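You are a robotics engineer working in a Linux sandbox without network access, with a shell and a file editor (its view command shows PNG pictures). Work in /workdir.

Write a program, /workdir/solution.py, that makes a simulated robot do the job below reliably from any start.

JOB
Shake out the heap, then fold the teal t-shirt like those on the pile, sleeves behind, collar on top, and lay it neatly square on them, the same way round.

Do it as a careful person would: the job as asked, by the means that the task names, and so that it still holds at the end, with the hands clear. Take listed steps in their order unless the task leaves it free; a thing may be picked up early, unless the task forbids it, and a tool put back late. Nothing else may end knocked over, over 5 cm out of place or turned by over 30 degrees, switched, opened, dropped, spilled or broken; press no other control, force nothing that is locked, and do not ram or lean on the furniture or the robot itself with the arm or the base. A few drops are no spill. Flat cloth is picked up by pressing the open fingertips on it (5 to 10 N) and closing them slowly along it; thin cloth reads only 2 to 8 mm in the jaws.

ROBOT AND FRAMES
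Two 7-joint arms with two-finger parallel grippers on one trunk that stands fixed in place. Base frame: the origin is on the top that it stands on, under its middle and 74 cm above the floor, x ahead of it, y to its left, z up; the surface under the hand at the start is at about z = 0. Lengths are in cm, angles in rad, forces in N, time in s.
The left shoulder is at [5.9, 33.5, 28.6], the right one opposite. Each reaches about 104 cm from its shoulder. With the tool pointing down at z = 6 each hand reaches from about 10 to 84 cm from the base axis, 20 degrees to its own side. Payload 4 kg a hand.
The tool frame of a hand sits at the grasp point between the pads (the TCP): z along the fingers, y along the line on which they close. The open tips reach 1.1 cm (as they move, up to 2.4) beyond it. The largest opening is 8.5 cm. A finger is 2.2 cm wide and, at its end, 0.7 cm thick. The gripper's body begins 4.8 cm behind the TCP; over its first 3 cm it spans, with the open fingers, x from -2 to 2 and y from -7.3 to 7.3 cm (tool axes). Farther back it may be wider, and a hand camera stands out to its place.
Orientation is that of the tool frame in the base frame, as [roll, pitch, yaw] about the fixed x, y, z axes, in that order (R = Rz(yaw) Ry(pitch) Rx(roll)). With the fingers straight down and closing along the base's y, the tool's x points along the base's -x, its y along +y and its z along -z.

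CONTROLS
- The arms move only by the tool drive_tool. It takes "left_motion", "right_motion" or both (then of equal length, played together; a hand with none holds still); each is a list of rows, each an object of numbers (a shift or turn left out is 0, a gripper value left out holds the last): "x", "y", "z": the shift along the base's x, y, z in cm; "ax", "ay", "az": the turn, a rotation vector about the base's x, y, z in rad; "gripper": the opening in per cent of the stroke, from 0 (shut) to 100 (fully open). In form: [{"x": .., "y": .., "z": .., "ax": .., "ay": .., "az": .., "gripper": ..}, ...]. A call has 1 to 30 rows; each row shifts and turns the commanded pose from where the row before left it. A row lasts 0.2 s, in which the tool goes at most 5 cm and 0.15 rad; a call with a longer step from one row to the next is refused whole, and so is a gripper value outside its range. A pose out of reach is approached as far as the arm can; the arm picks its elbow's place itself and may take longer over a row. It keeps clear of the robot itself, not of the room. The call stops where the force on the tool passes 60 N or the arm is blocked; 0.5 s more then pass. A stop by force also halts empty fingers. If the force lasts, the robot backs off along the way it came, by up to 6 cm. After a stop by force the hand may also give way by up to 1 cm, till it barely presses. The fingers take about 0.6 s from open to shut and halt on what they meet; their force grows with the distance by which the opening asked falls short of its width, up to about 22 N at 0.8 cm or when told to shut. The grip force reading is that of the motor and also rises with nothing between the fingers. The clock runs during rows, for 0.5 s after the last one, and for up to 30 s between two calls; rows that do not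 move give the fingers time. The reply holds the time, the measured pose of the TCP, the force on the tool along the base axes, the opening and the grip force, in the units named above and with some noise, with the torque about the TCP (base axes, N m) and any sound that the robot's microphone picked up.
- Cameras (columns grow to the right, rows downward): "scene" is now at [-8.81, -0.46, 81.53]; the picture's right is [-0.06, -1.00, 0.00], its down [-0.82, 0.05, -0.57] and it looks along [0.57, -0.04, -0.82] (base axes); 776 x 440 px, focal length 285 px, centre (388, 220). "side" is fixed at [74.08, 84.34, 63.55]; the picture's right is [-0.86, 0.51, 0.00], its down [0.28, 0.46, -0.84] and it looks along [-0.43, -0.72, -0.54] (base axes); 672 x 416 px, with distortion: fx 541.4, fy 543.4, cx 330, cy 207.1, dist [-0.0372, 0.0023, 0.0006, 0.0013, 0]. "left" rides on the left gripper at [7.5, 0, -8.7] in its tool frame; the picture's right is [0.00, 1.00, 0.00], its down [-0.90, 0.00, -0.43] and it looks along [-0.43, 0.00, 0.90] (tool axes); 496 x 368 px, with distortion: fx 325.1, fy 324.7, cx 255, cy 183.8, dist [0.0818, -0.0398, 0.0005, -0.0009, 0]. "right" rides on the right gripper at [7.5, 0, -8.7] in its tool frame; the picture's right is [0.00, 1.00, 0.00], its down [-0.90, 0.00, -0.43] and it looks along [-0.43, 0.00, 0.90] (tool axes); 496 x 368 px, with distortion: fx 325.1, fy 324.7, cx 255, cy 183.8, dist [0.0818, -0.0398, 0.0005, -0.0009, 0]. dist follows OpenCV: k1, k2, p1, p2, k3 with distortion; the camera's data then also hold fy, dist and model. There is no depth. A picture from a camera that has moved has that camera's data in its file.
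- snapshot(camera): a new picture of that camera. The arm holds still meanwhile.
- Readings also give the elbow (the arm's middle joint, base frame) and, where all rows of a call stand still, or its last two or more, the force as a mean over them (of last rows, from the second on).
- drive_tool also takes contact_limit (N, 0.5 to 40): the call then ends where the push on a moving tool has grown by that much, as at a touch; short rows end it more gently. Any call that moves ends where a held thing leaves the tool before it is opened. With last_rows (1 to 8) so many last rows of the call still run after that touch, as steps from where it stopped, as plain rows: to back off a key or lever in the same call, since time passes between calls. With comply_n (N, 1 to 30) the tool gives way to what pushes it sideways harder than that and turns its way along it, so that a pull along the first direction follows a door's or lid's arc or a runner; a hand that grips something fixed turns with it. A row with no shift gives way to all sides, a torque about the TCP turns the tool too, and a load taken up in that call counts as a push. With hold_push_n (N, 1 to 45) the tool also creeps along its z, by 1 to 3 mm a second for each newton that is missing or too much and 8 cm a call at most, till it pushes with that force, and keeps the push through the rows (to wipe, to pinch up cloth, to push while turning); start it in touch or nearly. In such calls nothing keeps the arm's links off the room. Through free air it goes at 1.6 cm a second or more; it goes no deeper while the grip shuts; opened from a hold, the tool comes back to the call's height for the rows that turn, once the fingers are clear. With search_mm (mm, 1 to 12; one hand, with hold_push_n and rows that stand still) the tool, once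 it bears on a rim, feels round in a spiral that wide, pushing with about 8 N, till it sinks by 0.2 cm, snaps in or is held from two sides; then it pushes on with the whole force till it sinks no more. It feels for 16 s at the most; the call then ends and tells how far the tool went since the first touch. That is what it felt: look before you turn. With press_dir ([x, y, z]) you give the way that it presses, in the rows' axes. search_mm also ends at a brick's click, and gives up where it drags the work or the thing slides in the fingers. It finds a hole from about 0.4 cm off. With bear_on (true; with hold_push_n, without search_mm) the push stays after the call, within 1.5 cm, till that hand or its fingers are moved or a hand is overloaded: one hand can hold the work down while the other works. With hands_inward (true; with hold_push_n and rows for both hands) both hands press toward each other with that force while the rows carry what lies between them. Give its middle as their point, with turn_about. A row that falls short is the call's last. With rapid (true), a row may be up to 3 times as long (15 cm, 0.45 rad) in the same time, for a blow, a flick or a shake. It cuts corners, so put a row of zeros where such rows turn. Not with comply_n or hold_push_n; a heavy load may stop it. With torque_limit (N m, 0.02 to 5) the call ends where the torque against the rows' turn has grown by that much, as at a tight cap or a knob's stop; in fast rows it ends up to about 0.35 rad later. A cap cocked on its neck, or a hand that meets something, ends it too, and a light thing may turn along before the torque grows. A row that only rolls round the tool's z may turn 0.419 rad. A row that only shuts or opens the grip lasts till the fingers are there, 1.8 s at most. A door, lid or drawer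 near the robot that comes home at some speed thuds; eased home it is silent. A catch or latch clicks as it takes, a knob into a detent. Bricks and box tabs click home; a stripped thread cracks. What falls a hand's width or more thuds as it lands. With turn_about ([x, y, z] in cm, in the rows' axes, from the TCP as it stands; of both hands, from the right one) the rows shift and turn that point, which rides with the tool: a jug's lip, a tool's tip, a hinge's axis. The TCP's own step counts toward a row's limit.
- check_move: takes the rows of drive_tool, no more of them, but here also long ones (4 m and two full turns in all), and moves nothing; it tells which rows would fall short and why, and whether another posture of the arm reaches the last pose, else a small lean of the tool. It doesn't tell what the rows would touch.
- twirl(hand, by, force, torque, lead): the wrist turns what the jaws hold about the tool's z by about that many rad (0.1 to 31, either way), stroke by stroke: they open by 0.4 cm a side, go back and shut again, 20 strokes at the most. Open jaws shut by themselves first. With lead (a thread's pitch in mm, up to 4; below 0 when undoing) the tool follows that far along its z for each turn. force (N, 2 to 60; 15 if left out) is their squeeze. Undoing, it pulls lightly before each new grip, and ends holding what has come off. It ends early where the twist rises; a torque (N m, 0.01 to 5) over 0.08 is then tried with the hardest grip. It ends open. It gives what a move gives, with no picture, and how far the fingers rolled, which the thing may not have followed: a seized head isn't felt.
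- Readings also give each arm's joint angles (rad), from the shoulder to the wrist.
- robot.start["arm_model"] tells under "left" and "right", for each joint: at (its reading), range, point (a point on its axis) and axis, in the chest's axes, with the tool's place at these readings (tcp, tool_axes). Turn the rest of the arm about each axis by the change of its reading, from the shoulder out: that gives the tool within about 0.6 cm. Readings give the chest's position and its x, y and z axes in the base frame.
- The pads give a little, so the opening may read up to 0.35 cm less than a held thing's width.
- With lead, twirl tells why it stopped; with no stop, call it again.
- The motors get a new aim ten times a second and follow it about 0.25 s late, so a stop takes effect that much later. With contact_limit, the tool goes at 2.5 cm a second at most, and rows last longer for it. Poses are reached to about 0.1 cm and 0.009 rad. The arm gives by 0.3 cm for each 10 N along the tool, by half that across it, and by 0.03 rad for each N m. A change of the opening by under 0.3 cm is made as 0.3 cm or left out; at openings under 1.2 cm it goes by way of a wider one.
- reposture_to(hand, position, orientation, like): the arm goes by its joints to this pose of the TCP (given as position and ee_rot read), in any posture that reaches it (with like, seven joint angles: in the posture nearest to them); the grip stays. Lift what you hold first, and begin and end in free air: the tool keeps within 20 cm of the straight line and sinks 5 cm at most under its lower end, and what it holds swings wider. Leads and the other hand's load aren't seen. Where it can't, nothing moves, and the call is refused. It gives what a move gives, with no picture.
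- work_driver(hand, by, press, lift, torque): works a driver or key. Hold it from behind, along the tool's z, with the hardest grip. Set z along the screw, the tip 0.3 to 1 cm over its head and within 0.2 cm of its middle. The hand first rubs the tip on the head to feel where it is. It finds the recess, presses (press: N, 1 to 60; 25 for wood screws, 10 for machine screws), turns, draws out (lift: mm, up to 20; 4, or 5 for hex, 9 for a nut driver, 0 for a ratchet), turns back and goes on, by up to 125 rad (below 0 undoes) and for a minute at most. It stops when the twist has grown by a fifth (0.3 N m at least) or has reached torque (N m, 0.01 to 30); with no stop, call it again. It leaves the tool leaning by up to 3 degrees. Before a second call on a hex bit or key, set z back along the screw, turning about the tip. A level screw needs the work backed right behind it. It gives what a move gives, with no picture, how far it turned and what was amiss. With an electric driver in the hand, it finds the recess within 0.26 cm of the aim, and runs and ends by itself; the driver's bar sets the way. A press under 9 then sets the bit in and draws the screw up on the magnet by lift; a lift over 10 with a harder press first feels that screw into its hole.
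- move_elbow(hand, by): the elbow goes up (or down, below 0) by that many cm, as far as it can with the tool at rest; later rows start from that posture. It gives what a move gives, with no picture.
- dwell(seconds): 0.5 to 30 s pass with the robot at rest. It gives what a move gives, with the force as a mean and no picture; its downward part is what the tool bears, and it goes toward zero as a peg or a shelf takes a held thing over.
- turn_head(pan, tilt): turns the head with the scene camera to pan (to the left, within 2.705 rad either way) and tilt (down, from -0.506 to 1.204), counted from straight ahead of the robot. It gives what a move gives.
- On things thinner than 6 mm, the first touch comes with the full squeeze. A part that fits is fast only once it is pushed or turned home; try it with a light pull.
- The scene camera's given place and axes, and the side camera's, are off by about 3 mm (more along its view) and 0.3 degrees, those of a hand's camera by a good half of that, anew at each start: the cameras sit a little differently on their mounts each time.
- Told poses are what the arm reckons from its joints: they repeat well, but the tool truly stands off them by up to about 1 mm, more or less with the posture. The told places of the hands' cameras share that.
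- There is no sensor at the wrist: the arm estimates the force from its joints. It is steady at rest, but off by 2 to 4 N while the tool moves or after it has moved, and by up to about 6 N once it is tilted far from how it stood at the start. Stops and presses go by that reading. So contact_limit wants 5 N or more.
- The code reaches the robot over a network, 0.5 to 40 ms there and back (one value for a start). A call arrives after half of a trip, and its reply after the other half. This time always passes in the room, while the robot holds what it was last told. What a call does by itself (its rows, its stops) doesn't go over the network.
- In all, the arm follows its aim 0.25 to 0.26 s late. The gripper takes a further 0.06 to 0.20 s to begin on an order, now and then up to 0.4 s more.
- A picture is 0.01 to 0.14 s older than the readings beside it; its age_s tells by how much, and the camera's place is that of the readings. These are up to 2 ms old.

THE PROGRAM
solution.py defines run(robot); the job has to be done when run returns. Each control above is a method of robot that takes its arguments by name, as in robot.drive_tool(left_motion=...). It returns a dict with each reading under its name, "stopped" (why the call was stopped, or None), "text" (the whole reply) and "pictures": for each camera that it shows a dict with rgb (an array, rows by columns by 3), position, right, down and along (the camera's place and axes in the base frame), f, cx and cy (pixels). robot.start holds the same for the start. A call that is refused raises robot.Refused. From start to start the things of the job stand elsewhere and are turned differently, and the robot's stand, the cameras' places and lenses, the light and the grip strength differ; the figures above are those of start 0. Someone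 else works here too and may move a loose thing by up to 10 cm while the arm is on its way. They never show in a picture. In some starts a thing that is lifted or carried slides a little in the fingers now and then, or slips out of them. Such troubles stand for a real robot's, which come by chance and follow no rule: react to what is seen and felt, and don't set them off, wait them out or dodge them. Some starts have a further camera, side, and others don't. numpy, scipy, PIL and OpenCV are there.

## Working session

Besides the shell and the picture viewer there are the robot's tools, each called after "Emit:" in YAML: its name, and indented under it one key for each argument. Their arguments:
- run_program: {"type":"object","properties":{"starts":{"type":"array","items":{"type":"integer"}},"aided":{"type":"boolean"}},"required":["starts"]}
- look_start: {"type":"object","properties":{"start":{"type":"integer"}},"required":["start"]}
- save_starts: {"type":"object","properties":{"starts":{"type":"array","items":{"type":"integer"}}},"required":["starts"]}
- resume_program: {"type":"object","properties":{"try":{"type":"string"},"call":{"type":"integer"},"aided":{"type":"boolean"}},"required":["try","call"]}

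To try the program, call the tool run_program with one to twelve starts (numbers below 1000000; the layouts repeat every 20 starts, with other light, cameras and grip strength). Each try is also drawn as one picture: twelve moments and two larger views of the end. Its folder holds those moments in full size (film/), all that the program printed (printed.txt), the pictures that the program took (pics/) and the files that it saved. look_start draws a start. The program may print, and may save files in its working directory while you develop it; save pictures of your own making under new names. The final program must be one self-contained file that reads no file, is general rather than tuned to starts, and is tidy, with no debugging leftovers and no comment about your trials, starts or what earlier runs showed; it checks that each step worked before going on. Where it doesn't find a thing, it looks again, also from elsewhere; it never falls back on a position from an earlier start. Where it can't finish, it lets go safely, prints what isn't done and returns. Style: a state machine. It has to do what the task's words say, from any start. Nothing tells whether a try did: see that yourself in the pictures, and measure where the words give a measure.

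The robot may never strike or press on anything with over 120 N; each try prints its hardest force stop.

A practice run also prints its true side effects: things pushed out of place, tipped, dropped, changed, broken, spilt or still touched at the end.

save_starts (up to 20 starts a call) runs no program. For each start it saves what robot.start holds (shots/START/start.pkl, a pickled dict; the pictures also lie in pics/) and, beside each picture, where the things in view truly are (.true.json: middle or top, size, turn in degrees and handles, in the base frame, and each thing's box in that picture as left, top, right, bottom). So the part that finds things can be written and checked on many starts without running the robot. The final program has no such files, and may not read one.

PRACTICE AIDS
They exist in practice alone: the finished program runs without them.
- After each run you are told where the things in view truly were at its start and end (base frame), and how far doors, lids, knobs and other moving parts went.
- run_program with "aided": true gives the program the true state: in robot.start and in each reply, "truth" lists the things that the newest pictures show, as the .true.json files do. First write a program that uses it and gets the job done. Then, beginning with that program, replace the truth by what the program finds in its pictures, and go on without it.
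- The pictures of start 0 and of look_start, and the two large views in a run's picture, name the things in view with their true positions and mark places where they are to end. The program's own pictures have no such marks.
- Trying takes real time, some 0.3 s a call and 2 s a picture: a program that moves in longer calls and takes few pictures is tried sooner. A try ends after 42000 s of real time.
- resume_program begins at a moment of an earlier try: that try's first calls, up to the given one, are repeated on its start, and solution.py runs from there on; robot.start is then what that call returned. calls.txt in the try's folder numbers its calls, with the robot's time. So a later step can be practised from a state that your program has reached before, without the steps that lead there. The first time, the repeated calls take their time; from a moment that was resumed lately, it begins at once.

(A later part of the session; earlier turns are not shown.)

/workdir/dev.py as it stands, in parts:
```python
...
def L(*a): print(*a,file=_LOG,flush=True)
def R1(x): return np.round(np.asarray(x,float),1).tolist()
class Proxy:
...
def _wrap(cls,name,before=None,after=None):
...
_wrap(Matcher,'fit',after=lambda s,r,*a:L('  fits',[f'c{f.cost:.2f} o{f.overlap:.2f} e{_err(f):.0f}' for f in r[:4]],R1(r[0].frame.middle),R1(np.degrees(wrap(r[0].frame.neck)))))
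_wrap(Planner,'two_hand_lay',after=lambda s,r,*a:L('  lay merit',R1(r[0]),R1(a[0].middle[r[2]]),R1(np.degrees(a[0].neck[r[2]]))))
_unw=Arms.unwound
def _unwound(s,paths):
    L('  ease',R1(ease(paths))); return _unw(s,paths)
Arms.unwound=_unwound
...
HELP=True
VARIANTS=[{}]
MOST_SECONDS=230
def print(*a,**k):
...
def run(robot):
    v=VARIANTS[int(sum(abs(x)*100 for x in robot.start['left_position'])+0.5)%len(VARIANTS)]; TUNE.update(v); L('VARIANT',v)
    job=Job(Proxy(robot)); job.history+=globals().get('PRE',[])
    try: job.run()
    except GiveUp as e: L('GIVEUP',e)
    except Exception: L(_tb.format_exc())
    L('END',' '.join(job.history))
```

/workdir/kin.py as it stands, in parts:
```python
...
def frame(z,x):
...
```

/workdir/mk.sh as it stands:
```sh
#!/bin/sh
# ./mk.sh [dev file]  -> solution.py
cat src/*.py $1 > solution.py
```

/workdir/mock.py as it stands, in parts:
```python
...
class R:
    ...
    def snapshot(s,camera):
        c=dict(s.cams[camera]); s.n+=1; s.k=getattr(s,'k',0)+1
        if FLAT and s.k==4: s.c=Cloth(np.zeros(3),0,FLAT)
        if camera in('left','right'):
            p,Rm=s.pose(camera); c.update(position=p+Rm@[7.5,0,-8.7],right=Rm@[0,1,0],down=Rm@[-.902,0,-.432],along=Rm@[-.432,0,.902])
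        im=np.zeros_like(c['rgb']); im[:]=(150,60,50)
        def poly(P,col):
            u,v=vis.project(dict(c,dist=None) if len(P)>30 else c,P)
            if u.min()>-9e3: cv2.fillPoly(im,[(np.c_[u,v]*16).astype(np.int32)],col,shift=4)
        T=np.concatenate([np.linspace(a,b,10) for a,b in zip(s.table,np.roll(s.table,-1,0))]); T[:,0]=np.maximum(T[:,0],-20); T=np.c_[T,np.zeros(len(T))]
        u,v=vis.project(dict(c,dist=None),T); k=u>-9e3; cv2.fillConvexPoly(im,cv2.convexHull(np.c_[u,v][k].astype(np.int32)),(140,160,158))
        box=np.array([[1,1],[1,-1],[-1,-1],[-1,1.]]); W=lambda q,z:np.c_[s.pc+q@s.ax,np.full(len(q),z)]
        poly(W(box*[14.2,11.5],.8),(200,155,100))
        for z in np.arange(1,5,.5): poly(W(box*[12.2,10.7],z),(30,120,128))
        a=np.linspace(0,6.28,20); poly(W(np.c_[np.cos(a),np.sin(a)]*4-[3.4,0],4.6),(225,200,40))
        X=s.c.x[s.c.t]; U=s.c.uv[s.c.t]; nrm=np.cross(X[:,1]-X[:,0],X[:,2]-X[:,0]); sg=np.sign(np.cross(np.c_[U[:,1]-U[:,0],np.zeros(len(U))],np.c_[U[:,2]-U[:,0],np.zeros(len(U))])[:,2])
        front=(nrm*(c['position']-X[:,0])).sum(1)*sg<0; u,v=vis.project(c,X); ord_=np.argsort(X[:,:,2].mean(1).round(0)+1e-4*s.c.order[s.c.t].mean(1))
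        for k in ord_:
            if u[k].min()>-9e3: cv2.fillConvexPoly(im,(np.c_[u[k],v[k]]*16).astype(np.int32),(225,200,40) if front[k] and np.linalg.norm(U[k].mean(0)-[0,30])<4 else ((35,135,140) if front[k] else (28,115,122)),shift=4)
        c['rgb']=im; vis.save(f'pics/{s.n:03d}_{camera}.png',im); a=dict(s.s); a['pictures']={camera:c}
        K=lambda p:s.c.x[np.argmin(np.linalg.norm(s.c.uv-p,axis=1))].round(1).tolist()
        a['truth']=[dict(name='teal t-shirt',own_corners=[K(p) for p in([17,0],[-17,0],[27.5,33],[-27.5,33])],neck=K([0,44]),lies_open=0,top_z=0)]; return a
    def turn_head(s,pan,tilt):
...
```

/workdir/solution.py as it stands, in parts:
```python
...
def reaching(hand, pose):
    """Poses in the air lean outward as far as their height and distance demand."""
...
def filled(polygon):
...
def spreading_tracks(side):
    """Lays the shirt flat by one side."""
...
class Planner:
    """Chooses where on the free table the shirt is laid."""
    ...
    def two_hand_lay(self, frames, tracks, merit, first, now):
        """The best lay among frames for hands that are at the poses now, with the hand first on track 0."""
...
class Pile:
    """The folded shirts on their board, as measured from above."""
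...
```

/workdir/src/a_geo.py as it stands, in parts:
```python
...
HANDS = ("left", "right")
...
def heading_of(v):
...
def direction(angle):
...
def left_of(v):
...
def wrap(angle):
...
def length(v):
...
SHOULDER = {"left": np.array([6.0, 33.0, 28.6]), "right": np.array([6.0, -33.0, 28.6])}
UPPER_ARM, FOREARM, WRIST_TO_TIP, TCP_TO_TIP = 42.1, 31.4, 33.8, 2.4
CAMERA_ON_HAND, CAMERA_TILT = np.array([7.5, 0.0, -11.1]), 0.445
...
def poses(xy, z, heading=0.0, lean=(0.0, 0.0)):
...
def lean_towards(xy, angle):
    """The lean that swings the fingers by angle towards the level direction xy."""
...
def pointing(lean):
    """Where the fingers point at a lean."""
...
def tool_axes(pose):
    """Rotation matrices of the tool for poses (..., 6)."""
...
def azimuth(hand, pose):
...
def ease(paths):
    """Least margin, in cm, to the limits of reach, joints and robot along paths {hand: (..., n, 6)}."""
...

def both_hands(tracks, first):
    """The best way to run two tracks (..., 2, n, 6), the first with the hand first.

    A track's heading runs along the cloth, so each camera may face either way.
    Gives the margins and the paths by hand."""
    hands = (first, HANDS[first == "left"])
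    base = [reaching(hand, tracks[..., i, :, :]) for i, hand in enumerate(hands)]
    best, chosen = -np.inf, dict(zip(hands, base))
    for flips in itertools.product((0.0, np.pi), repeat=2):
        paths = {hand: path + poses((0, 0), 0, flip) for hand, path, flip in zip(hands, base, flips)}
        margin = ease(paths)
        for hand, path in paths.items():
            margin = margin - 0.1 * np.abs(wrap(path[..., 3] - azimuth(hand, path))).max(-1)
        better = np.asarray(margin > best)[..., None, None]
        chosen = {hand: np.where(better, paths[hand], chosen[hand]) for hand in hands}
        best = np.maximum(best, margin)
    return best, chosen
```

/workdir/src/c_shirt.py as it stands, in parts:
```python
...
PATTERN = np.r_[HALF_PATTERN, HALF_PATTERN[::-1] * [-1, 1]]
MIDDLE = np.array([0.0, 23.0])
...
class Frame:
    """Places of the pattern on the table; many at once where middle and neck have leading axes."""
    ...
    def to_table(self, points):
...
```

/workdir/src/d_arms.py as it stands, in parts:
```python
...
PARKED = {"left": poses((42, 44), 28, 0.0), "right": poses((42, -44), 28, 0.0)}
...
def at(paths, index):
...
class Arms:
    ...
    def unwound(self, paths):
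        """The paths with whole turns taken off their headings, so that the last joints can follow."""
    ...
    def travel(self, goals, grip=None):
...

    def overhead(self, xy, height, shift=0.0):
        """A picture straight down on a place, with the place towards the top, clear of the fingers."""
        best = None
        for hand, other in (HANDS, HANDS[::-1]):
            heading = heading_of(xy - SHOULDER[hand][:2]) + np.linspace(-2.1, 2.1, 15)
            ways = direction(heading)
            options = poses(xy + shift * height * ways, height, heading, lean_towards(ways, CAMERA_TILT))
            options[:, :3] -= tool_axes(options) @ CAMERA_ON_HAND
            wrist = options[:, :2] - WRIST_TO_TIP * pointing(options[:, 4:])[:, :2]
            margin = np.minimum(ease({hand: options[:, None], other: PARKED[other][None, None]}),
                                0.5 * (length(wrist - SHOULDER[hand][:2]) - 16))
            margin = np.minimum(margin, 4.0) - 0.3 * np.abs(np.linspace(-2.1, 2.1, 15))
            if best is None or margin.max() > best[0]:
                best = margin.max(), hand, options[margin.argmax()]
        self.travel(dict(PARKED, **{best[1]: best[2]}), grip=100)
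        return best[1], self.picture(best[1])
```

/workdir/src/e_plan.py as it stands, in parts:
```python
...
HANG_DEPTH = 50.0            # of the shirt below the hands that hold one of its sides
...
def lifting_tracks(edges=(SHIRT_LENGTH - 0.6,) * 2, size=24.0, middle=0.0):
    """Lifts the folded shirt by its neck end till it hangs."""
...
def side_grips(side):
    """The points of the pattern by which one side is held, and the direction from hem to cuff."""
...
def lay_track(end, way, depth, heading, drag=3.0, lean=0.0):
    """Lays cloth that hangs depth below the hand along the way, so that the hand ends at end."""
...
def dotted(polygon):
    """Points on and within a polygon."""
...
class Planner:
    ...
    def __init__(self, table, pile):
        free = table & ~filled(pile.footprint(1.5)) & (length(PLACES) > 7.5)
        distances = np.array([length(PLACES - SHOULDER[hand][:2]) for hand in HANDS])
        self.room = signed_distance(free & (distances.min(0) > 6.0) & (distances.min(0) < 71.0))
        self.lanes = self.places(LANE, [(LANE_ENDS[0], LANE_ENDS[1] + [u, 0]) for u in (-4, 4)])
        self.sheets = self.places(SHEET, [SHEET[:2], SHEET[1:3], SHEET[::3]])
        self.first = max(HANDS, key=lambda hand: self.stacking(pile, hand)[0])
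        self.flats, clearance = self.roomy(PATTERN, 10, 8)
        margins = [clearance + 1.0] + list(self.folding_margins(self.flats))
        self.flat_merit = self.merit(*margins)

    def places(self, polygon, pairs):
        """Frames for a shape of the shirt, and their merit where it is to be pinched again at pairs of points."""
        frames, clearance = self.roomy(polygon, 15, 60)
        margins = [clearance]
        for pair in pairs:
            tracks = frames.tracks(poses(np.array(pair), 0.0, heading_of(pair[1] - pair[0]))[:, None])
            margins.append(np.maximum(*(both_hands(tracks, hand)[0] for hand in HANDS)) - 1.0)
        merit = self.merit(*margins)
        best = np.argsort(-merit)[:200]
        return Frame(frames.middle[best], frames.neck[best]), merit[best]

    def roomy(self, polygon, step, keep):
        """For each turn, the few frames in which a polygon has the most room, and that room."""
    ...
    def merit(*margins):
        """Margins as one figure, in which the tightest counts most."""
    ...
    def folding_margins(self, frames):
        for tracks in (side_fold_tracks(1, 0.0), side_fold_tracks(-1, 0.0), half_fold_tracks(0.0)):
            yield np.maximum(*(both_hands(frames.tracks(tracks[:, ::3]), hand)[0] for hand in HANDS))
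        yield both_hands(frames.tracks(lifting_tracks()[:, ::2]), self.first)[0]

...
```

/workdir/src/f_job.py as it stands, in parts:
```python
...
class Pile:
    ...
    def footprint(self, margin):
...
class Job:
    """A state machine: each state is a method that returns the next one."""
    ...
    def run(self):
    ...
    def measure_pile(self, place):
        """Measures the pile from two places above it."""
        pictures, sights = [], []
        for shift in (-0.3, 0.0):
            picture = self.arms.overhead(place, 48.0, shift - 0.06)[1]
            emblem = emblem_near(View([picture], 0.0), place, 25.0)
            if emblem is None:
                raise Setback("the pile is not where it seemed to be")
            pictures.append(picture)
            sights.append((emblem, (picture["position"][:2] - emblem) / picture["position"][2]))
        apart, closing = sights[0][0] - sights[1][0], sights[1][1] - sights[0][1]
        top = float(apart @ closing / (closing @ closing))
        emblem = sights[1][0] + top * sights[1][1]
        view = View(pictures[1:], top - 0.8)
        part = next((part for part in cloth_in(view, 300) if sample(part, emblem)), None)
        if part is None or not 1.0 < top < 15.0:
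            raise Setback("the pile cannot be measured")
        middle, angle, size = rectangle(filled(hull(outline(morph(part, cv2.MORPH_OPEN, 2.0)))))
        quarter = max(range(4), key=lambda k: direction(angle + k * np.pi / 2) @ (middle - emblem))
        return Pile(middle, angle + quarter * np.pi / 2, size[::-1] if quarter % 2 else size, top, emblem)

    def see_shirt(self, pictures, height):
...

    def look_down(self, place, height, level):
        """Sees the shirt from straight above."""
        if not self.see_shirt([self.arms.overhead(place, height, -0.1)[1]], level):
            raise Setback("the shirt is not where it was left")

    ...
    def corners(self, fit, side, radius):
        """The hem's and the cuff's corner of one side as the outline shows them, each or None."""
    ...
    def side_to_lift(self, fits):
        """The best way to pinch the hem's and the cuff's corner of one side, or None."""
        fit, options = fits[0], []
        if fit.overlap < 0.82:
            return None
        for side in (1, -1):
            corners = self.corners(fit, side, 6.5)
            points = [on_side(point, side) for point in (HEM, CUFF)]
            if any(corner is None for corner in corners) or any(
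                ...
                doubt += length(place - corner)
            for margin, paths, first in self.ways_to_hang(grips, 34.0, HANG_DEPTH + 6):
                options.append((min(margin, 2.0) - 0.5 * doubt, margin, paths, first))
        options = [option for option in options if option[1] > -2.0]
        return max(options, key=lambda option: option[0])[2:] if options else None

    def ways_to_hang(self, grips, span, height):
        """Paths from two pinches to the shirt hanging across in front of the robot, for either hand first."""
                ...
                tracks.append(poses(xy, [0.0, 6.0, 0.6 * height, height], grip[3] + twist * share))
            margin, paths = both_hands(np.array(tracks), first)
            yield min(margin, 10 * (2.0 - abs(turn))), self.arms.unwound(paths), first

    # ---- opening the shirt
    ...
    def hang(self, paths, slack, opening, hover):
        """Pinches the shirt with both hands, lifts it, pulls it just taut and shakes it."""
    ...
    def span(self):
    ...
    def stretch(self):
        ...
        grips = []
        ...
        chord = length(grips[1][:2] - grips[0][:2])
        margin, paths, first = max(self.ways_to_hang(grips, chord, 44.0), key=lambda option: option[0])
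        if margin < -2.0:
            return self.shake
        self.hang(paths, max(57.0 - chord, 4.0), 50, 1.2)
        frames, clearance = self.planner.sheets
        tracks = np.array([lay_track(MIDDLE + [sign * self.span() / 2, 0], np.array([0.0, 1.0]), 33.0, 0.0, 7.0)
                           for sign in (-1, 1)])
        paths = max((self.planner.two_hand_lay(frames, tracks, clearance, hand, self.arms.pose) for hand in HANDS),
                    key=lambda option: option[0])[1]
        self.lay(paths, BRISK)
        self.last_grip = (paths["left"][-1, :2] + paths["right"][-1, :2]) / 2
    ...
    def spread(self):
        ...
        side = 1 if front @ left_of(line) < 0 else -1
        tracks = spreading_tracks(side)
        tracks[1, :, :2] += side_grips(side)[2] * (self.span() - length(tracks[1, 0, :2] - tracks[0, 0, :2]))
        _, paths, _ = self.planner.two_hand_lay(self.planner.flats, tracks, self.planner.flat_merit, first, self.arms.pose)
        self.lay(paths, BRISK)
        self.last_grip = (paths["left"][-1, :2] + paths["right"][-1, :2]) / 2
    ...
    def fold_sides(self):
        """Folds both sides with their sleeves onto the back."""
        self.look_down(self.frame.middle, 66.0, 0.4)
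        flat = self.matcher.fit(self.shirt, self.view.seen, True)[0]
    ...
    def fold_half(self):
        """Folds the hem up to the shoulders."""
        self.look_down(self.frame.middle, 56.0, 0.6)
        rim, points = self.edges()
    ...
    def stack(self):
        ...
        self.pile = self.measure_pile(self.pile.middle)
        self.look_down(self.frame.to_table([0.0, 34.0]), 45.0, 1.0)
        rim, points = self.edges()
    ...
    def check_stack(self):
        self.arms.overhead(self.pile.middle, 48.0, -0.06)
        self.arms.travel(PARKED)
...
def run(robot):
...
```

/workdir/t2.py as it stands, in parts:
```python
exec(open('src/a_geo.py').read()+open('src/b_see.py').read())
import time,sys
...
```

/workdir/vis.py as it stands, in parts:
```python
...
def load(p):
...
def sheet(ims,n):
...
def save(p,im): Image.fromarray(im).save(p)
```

```bash
cd /workdir && cat > vw.py <<'E'
import sys,glob,pickle
from vis import *
# vw.py run[,run..] ncols scale [filter]: the laid-flat views that the program saw
ims=[]
for d in sys.argv[1].split(','):
    for f in sorted(glob.glob(f'runs/{d}/view_*.pkl')):
        tag=f.split('view_')[1][:-4]
        if len(sys.argv)>4 and not any(k in tag for k in sys.argv[4].split(',')): continue
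        v=pickle.load(open(f,'rb')); im=v['colour'].copy(); im[~v['seen']]//=3
        if v['shirt'] is not None:
            cv2.drawContours(im,cv2.findContours(v['shirt'].astype(np.uint8),0,1)[0],-1,(255,255,255),1)
        if v['T']:
            for k,p in enumerate(v['T']['own_corners']+[v['T']['neck']]):
                cv2.circle(im,(int((p[1]+75)*4),int((p[0]+15)*4)),4,[(255,0,0),(255,0,0),(255,0,255),(255,0,255),(255,255,0)][k],-1)
        im=np.ascontiguousarray(im[50:390,120:490][::-1,::-1]); sc=float(sys.argv[3])
        im=cv2.resize(im,None,fx=sc,fy=sc,interpolation=cv2.INTER_AREA if sc<1 else cv2.INTER_CUBIC)
        cv2.putText(im,f"{d.split('_')[-1].replace('start','s')} {tag[:9]} c{v['call']}",(2,12),0,0.42,(255,255,0),1); ims.append(im)
save('v/a.png',sheet(ims,int(sys.argv[2]))); print(len(ims))
E
python3 vw.py mock_0_2,mock_0_3 5 0.6 fold,stack && python3 lg.py mock_0_2 1 33 60 && python3 -c "
from vis import *
import glob
a=np.array(Image.open('v/a.png')); ims=[np.array(Image.open(sorted(glob.glob(f'runs/{d}/pics/*'))[-1]).resize((276,204))) for d in ('mock_0_2','mock_0_3')]
a[204:408,-552:]=np.hstack(ims) if False else a[204:408,-552:]
save('v/a.png',np.vstack([a,np.pad(np.hstack(ims),((0,0),(0,a.shape[1]-552),(0,0)))]))"
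```

```text
8
  33 48.3 5  l25.7 20.5 12.4 w3.23 r13.3 9.9 12.4 w3.23
33 STACK
  34 50.0 6 rapid l42.0 44.0 30.6 w8.5 r23.4 23.0 37.1 w8.5
  36 52.5 10 rapid l25.4 46.7 37.1 w8.5 r42.0 -44.0 30.6 w8.5
  pile [29.5, 42.2] collar -47.5 [24.8, 22.0] top 4.6 emblem [-3.5, -0.0]
  38 54.6 8 rapid l42.0 44.0 30.6 w8.5 r21.5 1.2 34.1 w8.5
  shirt area 387 long 27.3
  ease -0.3
  40 56.9 9 rapid l27.1 18.8 3.9 w4.67 r14.7 8.2 3.9 w4.67
  41 59.8 12 hold_p press_ l27.1 18.8 2.8 w0.4 r14.7 8.2 2.8 w0.4
  42 63.1 14  l39.9 3.8 32.1 w0.4 r27.5 -6.9 32.1 w0.4
  45 67.6 20  l28.2 55.6 33.1 w0.4 r16.2 44.6 33.1 w0.4
  48 70.9 14  l41.5 41.1 9.6 w0.4 r29.5 30.1 9.6 w0.4
  51 72.4 5  l44.9 37.4 17.6 w3.40 r32.9 26.4 17.6 w3.40
51 CHECK_STACK
  52 75.1 11 rapid l25.5 46.5 37.1 w8.5 r42.0 -44.0 30.6 w8.5
  54 76.8 6 rapid l42.0 44.0 30.6 w8.5 r42.0 -44.0 30.6 w8.5
END shake survey inspect fold_sides fold_half stack check_stack
```

View /workdir/v/a.png

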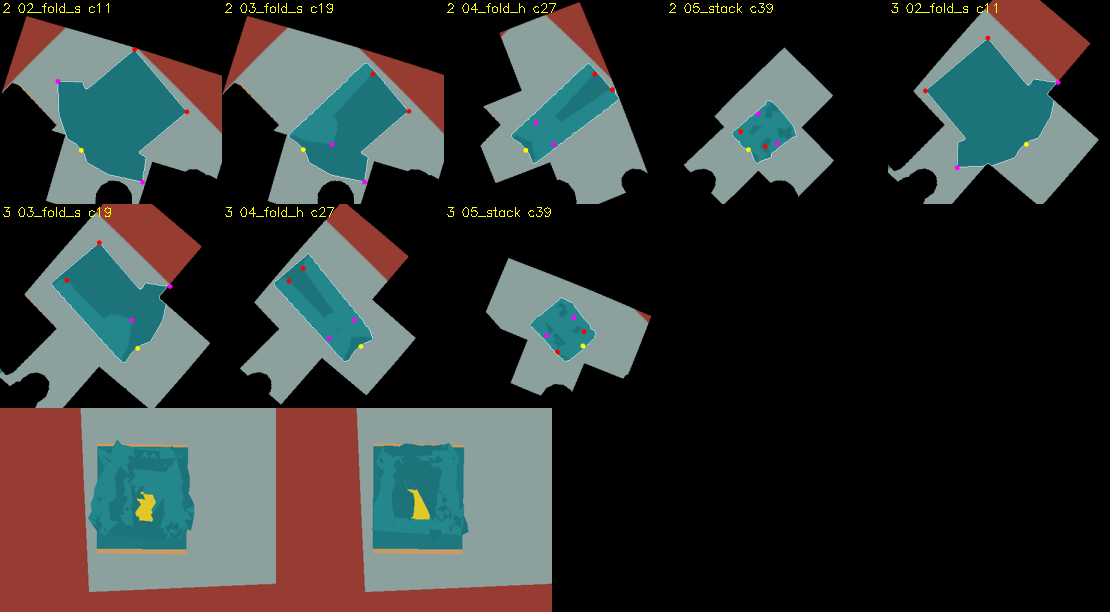

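```bash
cd /workdir && python3 - <<'E'
p='src/d_arms.py'; s=open(p).read()
i=s.index('    def overhead(')
s=s[:i]+'''    def overhead(self, points, backs=(-0.05, 0.05, 0.15, 0.25), heights=(40, 46, 52, 58, 64, 70), hands=HANDS):
        """A picture straight down on the points, taken from a little behind them, with the hand that can best."""
        middle, best = (points.min(0) + points.max(0)) / 2, None
        roll, back, height = (a.ravel() for a in np.meshgrid(np.linspace(-2.2, 2.2, 17), backs, heights))
        for hand in hands:
            other = HANDS[hand == "left"]
            heading = heading_of(middle - SHOULDER[hand][:2]) + roll
            ways = direction(heading)
            camera = middle - (back * height)[:, None] * ways
            options = poses(camera, height, heading, lean_towards(ways, CAMERA_TILT))
            options[:, :3] -= tool_axes(options) @ CAMERA_ON_HAND
            sights = (points - camera[:, None]) / height[:, None, None]
            up, aside = np.sum(sights * ways[:, None], -1), np.abs(np.sum(sights * left_of(ways)[:, None], -1))
            framed = np.min([0.68 - aside, 0.5 - np.abs(up), np.maximum(up + 0.1, 0.28 - aside)], axis=(0, 2))
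            wrist = options[:, :2] - WRIST_TO_TIP * pointing(options[:, 4:])[:, :2]
            margin = np.min([ease({hand: options[:, None], other: PARKED[other][None, None]}) - 1.0,
                             0.5 * (length(wrist - SHOULDER[hand][:2]) - 16), 0.5 * framed * height], axis=0)
            margin = np.minimum(margin, 1.5) - 0.2 * np.abs(roll) - 0.03 * height
            if best is None or margin.max() > best[0]:
                best = margin.max(), hand, options[margin.argmax()]
        self.travel(dict(PARKED, **{best[1]: best[2]}), grip=100)
        return best[1], self.picture(best[1])
'''
open(p,'w').write(s)
p='src/f_job.py'; s=open(p).read()
s=s.replace('''        pictures, sights = [], []
        for shift in (-0.3, 0.0):
            picture = self.arms.overhead(place, 48.0, shift - 0.06)[1]
''','''        pictures, sights, hands = [], [], HANDS
        for back, radius in ((0.38, 3.0), (0.08, 16.0)):
            hand, picture = self.arms.overhead(place + radius * direction(np.arange(8) * np.pi / 4), [back], [50], hands)
            hands = [hand]
''')
s=s.replace('''    def look_down(self, place, height, level):
        """Sees the shirt from straight above."""
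        if not self.see_shirt([self.arms.overhead(place, height, -0.1)[1]], level):''','''    def look_down(self, part, level):
        """Sees a part of the pattern from straight above."""
        if not self.see_shirt([self.arms.overhead(self.frame.to_table(part))[1]], level):''')
s=s.replace("self.look_down(self.frame.middle, 66.0, 0.4)","self.look_down(dotted(PATTERN), 0.4)")
s=s.replace("self.look_down(self.frame.middle, 56.0, 0.6)","self.look_down(dotted(np.clip(PATTERN, [-12, -9], [12, 99])), 0.6)")
s=s.replace("self.look_down(self.frame.to_table([0.0, 34.0]), 45.0, 1.0)","self.look_down(dotted(np.clip(PATTERN, [-13, 19], [13, 99])), 1.0)")
s=s.replace("self.arms.overhead(self.pile.middle, 48.0, -0.06)","self.arms.overhead(self.pile.footprint(4.0))")
open(p,'w').write(s)
p='dev.py'; s=open(p).read()
s=s.replace("VARIANTS=[{}]","VARIANTS=[{},dict(side_lean=0.0,half_lean=0.0,drag=3.0),dict(side_lean=0.8,side_opening=32,half_lean=0.7,shake=2,drag=8.0)]")
s=s.replace("MOST_SECONDS=230","MOST_SECONDS=165")
open(p,'w').write(s)
E
./mk.sh dev.py; (python3 mock.py 3 2 > /tmp/m2.txt 2>&1 &) ; FLAT="[38,4,220]" python3 mock.py 0 3 2>&1 | tail; sleep 45; cat /tmp/m2.txt | tail; python3 lg.py mock_3_2 0 | cut -c1-260 | head -30;  python3 lg.py mock_0_3 0 | head -30
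```

```text
IK short 28 right [60.4 11.9 18.6] 0.04 [ 0.62  1.29  0.05  0.03 -0.2   1.87 -1.54]
IK short 33 right [ 27.5 -15.4   5.3] 0.04 [ 0.14  0.49 -0.43  2.53 -0.44 -0.04 -0.94]
IK short 33 right [ 26.6 -16.2   8.8] 0.04 [ 0.15  0.32 -0.37  2.53 -0.51  0.15 -0.87]
IK short 43 left [15.3 12.1  3.4] 0.05 [ 1.16  0.49  0.02  2.53 -0.08  0.09  0.28]
IK short 43 right [ 22.3 -18.9   3.4] 0.1 [ 0.71  0.48  0.    2.53 -0.03  0.06 -2.02]
IK short 46 left [15.3 12.1  3.4] 0.05 [ 1.16  0.49  0.02  2.53 -0.08  0.09  0.28]
IK short 46 right [ 22.3 -18.9   3.4] 0.1 [ 0.71  0.48  0.    2.53 -0.03  0.06 -2.03]
IK short 46 left [14.  11.8  3.9] 0.05 [ 1.22  0.47  0.02  2.53 -0.09  0.12  0.24]
IK short 46 right [ 21.  -19.2   3.9] 0.14 [ 0.74  0.45  0.    2.53 -0.03  0.07 -2.06]
IK short 46 left [12.8 11.6  4.4] 0.05 [ 1.28  0.45  0.03  2.53 -0.1   0.14  0.2 ]
IK short 46 right [ 19.8 -19.4   4.4] 0.18 [ 0.77  0.41  0.01  2.53 -0.03  0.08 -2.09]
IK short 46 right [ 18.6 -19.7   7.9] 0.15 [ 0.79  0.24 -0.02  2.53  0.02  0.27 -2.17]
IK short 46 right [ 17.4 -20.   11.4] 0.1 [ 0.78  0.07 -0.07  2.53  0.01  0.47 -2.21]
VARIANT {'side_lean': 0.0, 'half_lean': 0.0, 'drag': 3.0}
0 SURVEY | pile [29.0, 40.0] collar -52.5 [25.0, 22.1] top 4.1 emblem [-3.3, -0.1]
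7 INSPECT | shirt area 329 long 23.6
9 SHAKE
15 INSPECT | shirt area 558 long 50.0
17 STRETCH | ease 4.9 | ease -9.5 | STOP 23 contact | lay merit -0.3 [43.0, -1.0] 0.0 | lay merit -0.1 [33.0, 13.0] 135.0
30 INSPECT | shirt area 910 long 47.8 | fits ['c10.33 o0.57 e42', 'c11.91 o0.54 e35'] [39.5, 8.7] -94.9 | fits ['c1.28 o0.87 e7', 'c1.41 o0.85 e8', 'c1.49 o0.85 e10', 'c2.18 o0.79 e12'] [36.0, 10.3] 0.8 | ease 5.7 | ease 5.7
32 SPREAD | STOP 38  contact | lay merit -6.0 [39.0, 1.0] 300.0
46 INSPECT | shirt area 1329 long 54.6 | fits ['c5.43 o0.76 e46', 'c6.29 o0.73 e46'] [37.9, 1.1] -178.7 | fits ['c0.65 o0.93 e18', 'c0.65 o0.93 e18', 'c1.93 o0.85 e32', 'c2.46 o0.83 e45'] [35.8, 6.2] -50.3 | HELP: best fit is wrong; 0 good ones
48 SHAKE
54 INSPECT | shirt area 591 long 52.1
56 STRETCH | ease 5.0 | ease -9.3 | STOP 62 contact | lay merit -0.4 [43.0, -1.0] 0.0 | lay merit -0.1 [33.0, 13.0] 135.0
69 INSPECT | shirt area 1048 long 50.0 | fits ['c9.70 o0.61 e44', 'c9.80 o0.60 e35'] [42.0, 2.8] 5.1 | fits ['c0.71 o0.91 e10', 'c0.71 o0.92 e11', 'c0.77 o0.91 e10', 'c1.23 o0.87 e18'] [37.9, 8.3] -91.4 | HELP: best fit is wrong; 0 good ones
71 SHAKE
77 INSPECT | shirt area 545 long 51.3
79 STRETCH | ease 5.0 | ease -12.9 | STOP 85 contact | lay merit -0.6 [45.0, -7.0] 345.0 | lay merit -0.1 [33.0, 13.0] 135.0
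92 INSPECT | shirt area 1067 long 51.6 | fits ['c9.74 o0.61 e35', 'c9.86 o0.61 e43'] [42.9, -0.2] 136.7 | fits ['c0.68 o0.91 e9', 'c0.68 o0.91 e9', 'c0.69 o0.91 e9', 'c0.72 o0.91 e9'] [38.3, 7.3] -89.4 | HELP: best fit is wrong; 1 good ones | ease 5.7 | ease -
94 SPREAD | STOP 100 contact | lay merit -0.6 [37.0, 3.0] 220.0
108 INSPECT | shirt area 1427 long 54.6 | fits ['c3.58 o0.82 e10', 'c5.41 o0.76 e53'] [38.5, 4.4] -146.1 | fits ['c0.96 o0.93 e8', 'c1.00 o0.93 e9', 'c1.61 o0.90 e20', 'c2.24 o0.85 e34'] [39.1, 5.2] -143.8
110 SHAKE
GIVEUP too many attempts
END survey inspect shake inspect stretch inspect spread inspect shake inspect stretch inspect shake inspect stretch inspect spread inspect shake
VARIANT {}
0 SURVEY | pile [29.4, 42.5] collar -45.5 [25.4, 22.4] top 3.5 emblem [-3.4, -0.0]
7 INSPECT | shirt area 1704 long 55.2 | fits ['c0.08 o0.99 e0', 'c5.11 o0.78 e55'] [37.8, 3.9] -140.1
9 FOLD_SIDES | shirt area 1697 long 55.2 | fits ['c0.06 o0.99 e0', 'c5.02 o0.79 e56'] [37.9, 3.9] -140.0 | ease 4.1 | shirt area 1240 long 51.0 | ease 8.3
25 FOLD_HALF | shirt area 792 long 47.8 | ease 0.7
33 STACK | pile [29.4, 42.3] collar -47.5 [24.7, 21.8] top 4.6 emblem [-3.4, -0.1] | shirt area 418 long 28.5 | ease -3.5
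51 CHECK_STACK
END shake survey inspect fold_sides fold_half stack check_stack
```

```bash
cd /workdir && cat > t3.py <<'E'
import runpy,json,sys,numpy as np,os,time
os.system('./mk.sh'); globals().update(runpy.run_path('solution.py'))
def planner(i):
    T=json.load(open(f'shots/{i}/pics/000_scene.true.json'))['things']
    pile=Pile(np.array(T[1]['centre'][:2]),np.radians(T[1]['yaw']+90),np.array([24.4,21.5]),4.9,None)
    table=np.array([[81,-7],[23,-63],[-65,26],[-7,82.]]) if i==6 else np.array([[83,10],[-5,-78],[-65,-18],[23,70.]])
    return Planner(filled(table),pile),pile
if __name__=='__main__':
  for i in (3,0):
    t=time.time(); P,pile=planner(i); print('start',i,round(time.time()-t,1),'s',len(P.flat_merit),'best flat',P.flat_merit.max().round(1))
    for first in HANDS:
        for side in (1,-1):
            out=[]
            for hl in (90,-90):
                for hr in (90,-90):
                    now={'left':reaching('left',poses((44,16),56,np.radians(hl))),'right':reaching('right',poses((44,-16),56,np.radians(hr)))}
                    m,paths,b=P.two_hand_lay(P.flats,spreading_tracks(side),P.flat_merit,first,now)
                    out.append(f'{m:5.1f} {np.degrees(P.flats.neck[b]):3.0f} {P.flats.middle[b]}')
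            print(first,side,' | '.join(out))
E
python3 t3.py
```

```text
(no output)
```

```bash
cd /workdir && sed -i "s/globals().update(runpy.run_path('solution.py'))/globals().update({k:v for k,v in runpy.run_path('solution.py').items() if not k.startswith('__')})/" t3.py && python3 t3.py
```

```text
start 3 2.6 s 288 best flat 0.1
left 1  -0.1 220 [37.  3.] |  -6.0 300 [39.  1.] |  -0.1 220 [37.  3.] |  -6.0 300 [39.  1.]
left -1  -1.3 220 [39.  5.] |  -8.8 240 [37.  1.] |  -1.3 220 [39.  5.] |  -5.8 300 [39.  1.]
right 1  -4.1 100 [37.  3.] |  -5.1 110 [39.  3.] |  -0.7 140 [39.  1.] |  -0.7 140 [39.  1.]
right -1  -5.9 190 [35.  1.] |  -5.5 200 [37.  1.] |  -0.2 140 [39.  1.] |  -0.2 140 [39.  1.]
start 0 2.6 s 288 best flat 0.1
left 1  -0.1 220 [37.  3.] |  -6.0 300 [39.  1.] |  -0.1 220 [37.  3.] |  -6.0 300 [39.  1.]
left -1  -1.3 220 [37.  5.] |  -7.2 240 [41.  5.] |  -1.3 220 [37.  5.] |  -5.7 290 [37.  1.]
right 1  -3.5 110 [41.  7.] |  -3.5 110 [41.  7.] |  -0.6 140 [39.  1.] |  -0.6 140 [39.  1.]
right -1  -5.9 200 [37.  3.] |  -5.4 200 [37.  3.] |  -0.1 140 [39.  1.] |  -0.1 140 [39.  1.]
```

```bash
cd /workdir && python3 - <<'E'
p='src/a_geo.py'; s=open(p).read()
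i=s.index('def both_hands(')
s=s[:i]+'''def each_way(tracks, first):
    """The margins and the paths by hand of the ways to run two tracks (..., 2, n, 6), the first with the hand first.

    A track's heading runs along the cloth, so each camera may face either way."""
    hands = (first, HANDS[first == "left"])
    base = [reaching(hand, tracks[..., i, :, :]) for i, hand in enumerate(hands)]
    for flips in itertools.product((0.0, np.pi), repeat=2):
        paths = {hand: path + poses((0, 0), 0, flip) for hand, path, flip in zip(hands, base, flips)}
        margin = ease(paths)
        for hand, path in paths.items():
            margin = margin - 0.1 * np.abs(wrap(path[..., 3] - azimuth(hand, path))).max(-1)
        yield margin, paths


def best_margin(tracks, firsts=HANDS):
    return np.max([margin for first in firsts for margin, _ in each_way(tracks, first)], axis=0)


def both_hands(tracks, first):
    return max(each_way(tracks, first), key=lambda way: way[0])
'''
open(p,'w').write(s)
p='src/e_plan.py'; s=open(p).read()
s=s.replace("np.maximum(*(both_hands(tracks, hand)[0] for hand in HANDS)) - 1.0","best_margin(tracks) - 1.0")
s=s.replace("np.maximum(*(both_hands(frames.tracks(tracks[:, ::3]), hand)[0] for hand in HANDS))","best_margin(frames.tracks(tracks[:, ::3]))")
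s=s.replace("both_hands(frames.tracks(lifting_tracks()[:, ::2]), self.first)[0]","best_margin(frames.tracks(lifting_tracks()[:, ::2]), [self.first])")
s+='''
    def diagonal_lay(self, now):
        """The best lay of the shirt that hangs between two opposite corners."""
        half = length(now["left"][:2] - now["right"][:2]) / 2
        tracks = np.array([lay_track(MIDDLE + [sign * half, 0], np.array([0.0, 1.0]), 33.0, 0.0, 7.0)
                           for sign in (-1, 1)])
        return max((self.two_hand_lay(self.sheets[0], tracks, self.sheets[1], hand, now) for hand in HANDS),
                   key=lambda option: option[0])

    def flat_lay(self, now, hem_hand, side):
        """The best lay of the shirt that hangs by one side."""
        tracks = spreading_tracks(side)
        slack = length(now["left"][:2] - now["right"][:2]) - length(tracks[1, 0, :2] - tracks[0, 0, :2])
        tracks[1, :, :2] += side_grips(side)[2] * slack
        return self.two_hand_lay(self.flats, tracks, self.flat_merit, hem_hand, now)
'''
s=s.replace('''        self.flats, clearance = self.roomy(PATTERN, 10, 8)
        margins = [clearance + 1.0] + list(self.folding_margins(self.flats))
        self.flat_merit = self.merit(*margins)
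''','''        flats, clearance = self.roomy(PATTERN, 10, 10)
        self.flats, self.flat_merit = self.best_of(flats, self.merit(clearance + 1.0, *self.folding_margins(flats)))
''')
s=s.replace('''        merit = self.merit(*margins)
        best = np.argsort(-merit)[:200]
        return Frame(frames.middle[best], frames.neck[best]), merit[best]
''','''        return self.best_of(frames, self.merit(*margins))

    @staticmethod
    def best_of(frames, merit):
        best = np.argsort(-merit)[:150]
        return Frame(frames.middle[best], frames.neck[best]), merit[best]
''')
open(p,'w').write(s)
p='src/f_job.py'; s=open(p).read()
s=s.replace('''            for margin, paths, first in self.ways_to_hang(grips, 34.0, HANG_DEPTH + 6):
                options.append((min(margin, 2.0) - 0.5 * doubt, margin, paths, first))
        options = [option for option in options if option[1] > -2.0]
        return max(options, key=lambda option: option[0])[2:] if options else None
''','''            for margin, paths, first in self.ways_to_hang(grips, 34.0, HANG_DEPTH + 6):
                laying = min(self.planner.flat_lay(at(paths, -1), first, face)[0] for face in (1, -1))
                options.append((min(margin, 1.0) + laying - 0.3 * doubt, paths, first))
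        return max(options, key=lambda option: option[0])[1:] if options else None
''')
s=s.replace('''            margin, paths = both_hands(np.array(tracks), first)
            yield min(margin, 10 * (2.0 - abs(turn))), self.arms.unwound(paths), first
''','''            for margin, paths in each_way(np.array(tracks), first):
                margin = min(margin, 10 * (2.0 - abs(turn)))
                if margin > -2.0:
                    yield margin, self.arms.unwound(paths), first
''')
s=s.replace('''        margin, paths, first = max(self.ways_to_hang(grips, chord, 44.0), key=lambda option: option[0])
        if margin < -2.0:
            return self.shake
        self.hang(paths, max(57.0 - chord, 4.0), 50, 1.2)
        frames, clearance = self.planner.sheets
        tracks = np.array([lay_track(MIDDLE + [sign * self.span() / 2, 0], np.array([0.0, 1.0]), 33.0, 0.0, 7.0)
                           for sign in (-1, 1)])
        paths = max((self.planner.two_hand_lay(frames, tracks, clearance, hand, self.arms.pose) for hand in HANDS),
                    key=lambda option: option[0])[1]
''','''        options = [(min(margin, 1.0) + self.planner.diagonal_lay(at(paths, -1))[0], paths)
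                   for margin, paths, _ in self.ways_to_hang(grips, chord, 44.0)]
        if not options:
            return self.shake
        self.hang(max(options, key=lambda option: option[0])[1], max(57.0 - chord, 4.0), 50, 1.2)
        paths = self.planner.diagonal_lay(self.arms.pose)[1]
''')
s=s.replace('''        tracks = spreading_tracks(side)
        tracks[1, :, :2] += side_grips(side)[2] * (self.span() - length(tracks[1, 0, :2] - tracks[0, 0, :2]))
        _, paths, _ = self.planner.two_hand_lay(self.planner.flats, tracks, self.planner.flat_merit, first, self.arms.pose)
''','''        paths = self.planner.flat_lay(self.arms.pose, first, side)[1]
''')
open(p,'w').write(s)
p='dev.py'; s=open(p).read()
s=s.replace("_wrap(Planner,'two_hand_lay',after=lambda s,r,*a:L('  lay merit',R1(r[0]),R1(a[0].middle[r[2]]),R1(np.degrees(a[0].neck[r[2]]))))","""_LAY={}
_wrap(Planner,'two_hand_lay',after=lambda s,r,*a:_LAY.update({id(r[1]):(r[1],R1(r[0]),R1(a[0].middle[r[2]]),R1(np.degrees(a[0].neck[r[2]])))}))
_wrap(Job,'lay',before=lambda s,p,*a:L('  lay',*_LAY[id(p)][1:]))
_wrap(Job,'hang',before=lambda s,p,*a:L('  hang ease',R1(ease(p))))
_wrap(Planner,'flat_lay',after=lambda s,r,now,h,side:L('  hem hand',h,'side',side) if now is _JOB[0].arms.pose else None)
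_JOB=[]""")
s=s.replace("    L('  ease',R1(ease(paths))); return _unw(s,paths)","    if _JOB[0].history[-1] not in ('inspect','stretch'): L('  ease',R1(ease(paths)))\n    return _unw(s,paths)")
s=s.replace("job=Job(Proxy(robot));","job=Job(Proxy(robot)); _JOB.append(job);")
open(p,'w').write(s)
E
./mk.sh dev.py; (python3 mock.py 3 2 > /tmp/m2.txt 2>&1 &) ; python3 mock.py 7 3 2>&1 | tail -5; sleep 8; cat /tmp/m2.txt | tail -5; python3 lg.py mock_3_2 0 | cut -c1-220 | head -30;  python3 lg.py mock_7_3 0 | cut -c1-220| head -30
```

```text
VARIANT {'side_lean': 0.0, 'half_lean': 0.0, 'drag': 3.0}
0 SURVEY | pile [29.0, 40.0] collar -52.5 [25.0, 22.1] top 4.1 emblem [-3.3, -0.1]
7 INSPECT | shirt area 329 long 23.6
9 SHAKE
15 INSPECT | shirt area 558 long 50.0
17 STRETCH | hang ease 4.9 | STOP 23 contact | lay -0.1 [33.0, 13.0] 135.0
30 INSPECT | shirt area 910 long 47.8 | fits ['c10.33 o0.57 e42', 'c11.91 o0.54 e35'] [39.5, 8.7] -94.9 | fits ['c1.28 o0.87 e7', 'c1.41 o0.85 e8', 'c1.49 o0.85 e10', 'c2.18 o0.79 e12'] [36.0, 10.3] 0.8
32 SPREAD | hang ease 5.7 | STOP 38 contact | hem hand left side 1 | lay -0.1 [37.0, 3.0] 220.0
46 INSPECT | shirt area 1325 long 54.3 | fits ['c5.87 o0.73 e48', 'c5.90 o0.74 e46'] [36.2, 5.9] 127.4 | fits ['c0.47 o0.95 e21', 'c0.56 o0.95 e19', 'c2.00 o0.84 e31', 'c2.45 o0.83 e46'] [41.2, 7.0] -130.1 | HELP: best f
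48 SHAKE
54 INSPECT | shirt area 545 long 51.9
56 STRETCH | hang ease 5.0 | STOP 62 contact | lay -0.1 [33.0, 13.0] 135.0
69 INSPECT | shirt area 586 long 48.9
71 SHAKE
77 INSPECT | shirt area 497 long 49.4
79 STRETCH | hang ease 4.9 | STOP 85 contact | lay -0.1 [33.0, 13.0] 135.0
92 INSPECT | shirt area 748 long 49.3
94 SHAKE
100 INSPECT | shirt area 570 long 52.3
102 STRETCH | hang ease 5.0
VARIANT {'side_lean': 0.0, 'half_lean': 0.0, 'drag': 3.0}
0 SURVEY | pile [30.2, 38.4] collar -52.5 [24.9, 22.2] top 4.5 emblem [-3.3, -0.4]
7 INSPECT | shirt area 213 long 26.0
9 SHAKE
15 INSPECT | shirt area 478 long 51.7
17 STRETCH | hang ease 5.0 | STOP 23 contact | lay -0.1 [33.0, 13.0] 135.0
30 INSPECT | shirt area 996 long 50.1 | fits ['c10.33 o0.58 e35', 'c10.53 o0.58 e42'] [42.2, 3.9] 144.7 | fits ['c1.03 o0.88 e8', 'c1.04 o0.88 e8', 'c1.04 o0.88 e9', 'c1.11 o0.88 e10'] [37.2, 9.3] -86.8
32 SPREAD | hang ease 5.7 | STOP 38 contact | hem hand left side -1 | lay -0.6 [39.0, 3.0] 220.0
46 INSPECT | shirt area 1413 long 54.7 | fits ['c4.01 o0.82 e12', 'c4.34 o0.79 e46'] [40.1, 4.8] -146.1 | fits ['c0.25 o0.97 e15', 'c0.27 o0.97 e16', 'c0.29 o0.96 e16', 'c1.64 o0.87 e29'] [40.4, 5.7] -145.4 | HELP: best 
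48 SHAKE
54 INSPECT | shirt area 472 long 52.4
56 STRETCH | hang ease 5.0 | STOP 62 contact | lay -0.1 [33.0, 13.0] 135.0
69 INSPECT | shirt area 554 long 50.8
71 SHAKE
77 INSPECT | shirt area 450 long 50.5
79 STRETCH | hang ease 4.9 | STOP 85 contact | lay -0.1 [33.0, 13.0] 135.0
92 INSPECT | shirt area 472 long 47.6
94 SHAKE
100 INSPECT | shirt area 487 long 48.6
102 STRETCH | hang ease 4.9 | STOP 108 contact | lay -0.1 [33.0, 13.0] 135.0
GIVEUP too many attempts
END survey inspect shake inspect stretch inspect spread inspect shake inspect stretch inspect shake inspect stretch inspect shake inspect stretch
```

```bash
cd /workdir && python3 vw.py mock_3_2,mock_7_3 6 0.5 02,03,04,05,06
```

```text
10
```

View /workdir/v/a.png

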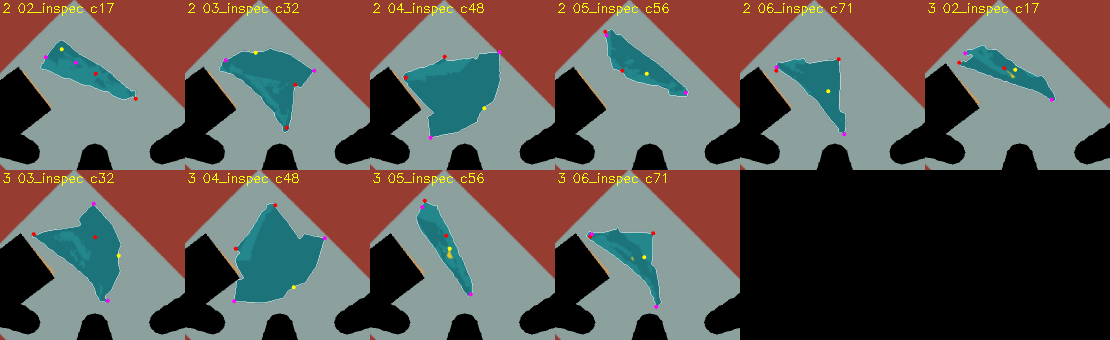

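```bash
cd /workdir && ./mk.sh dev.py
```

```text
(no output)
```

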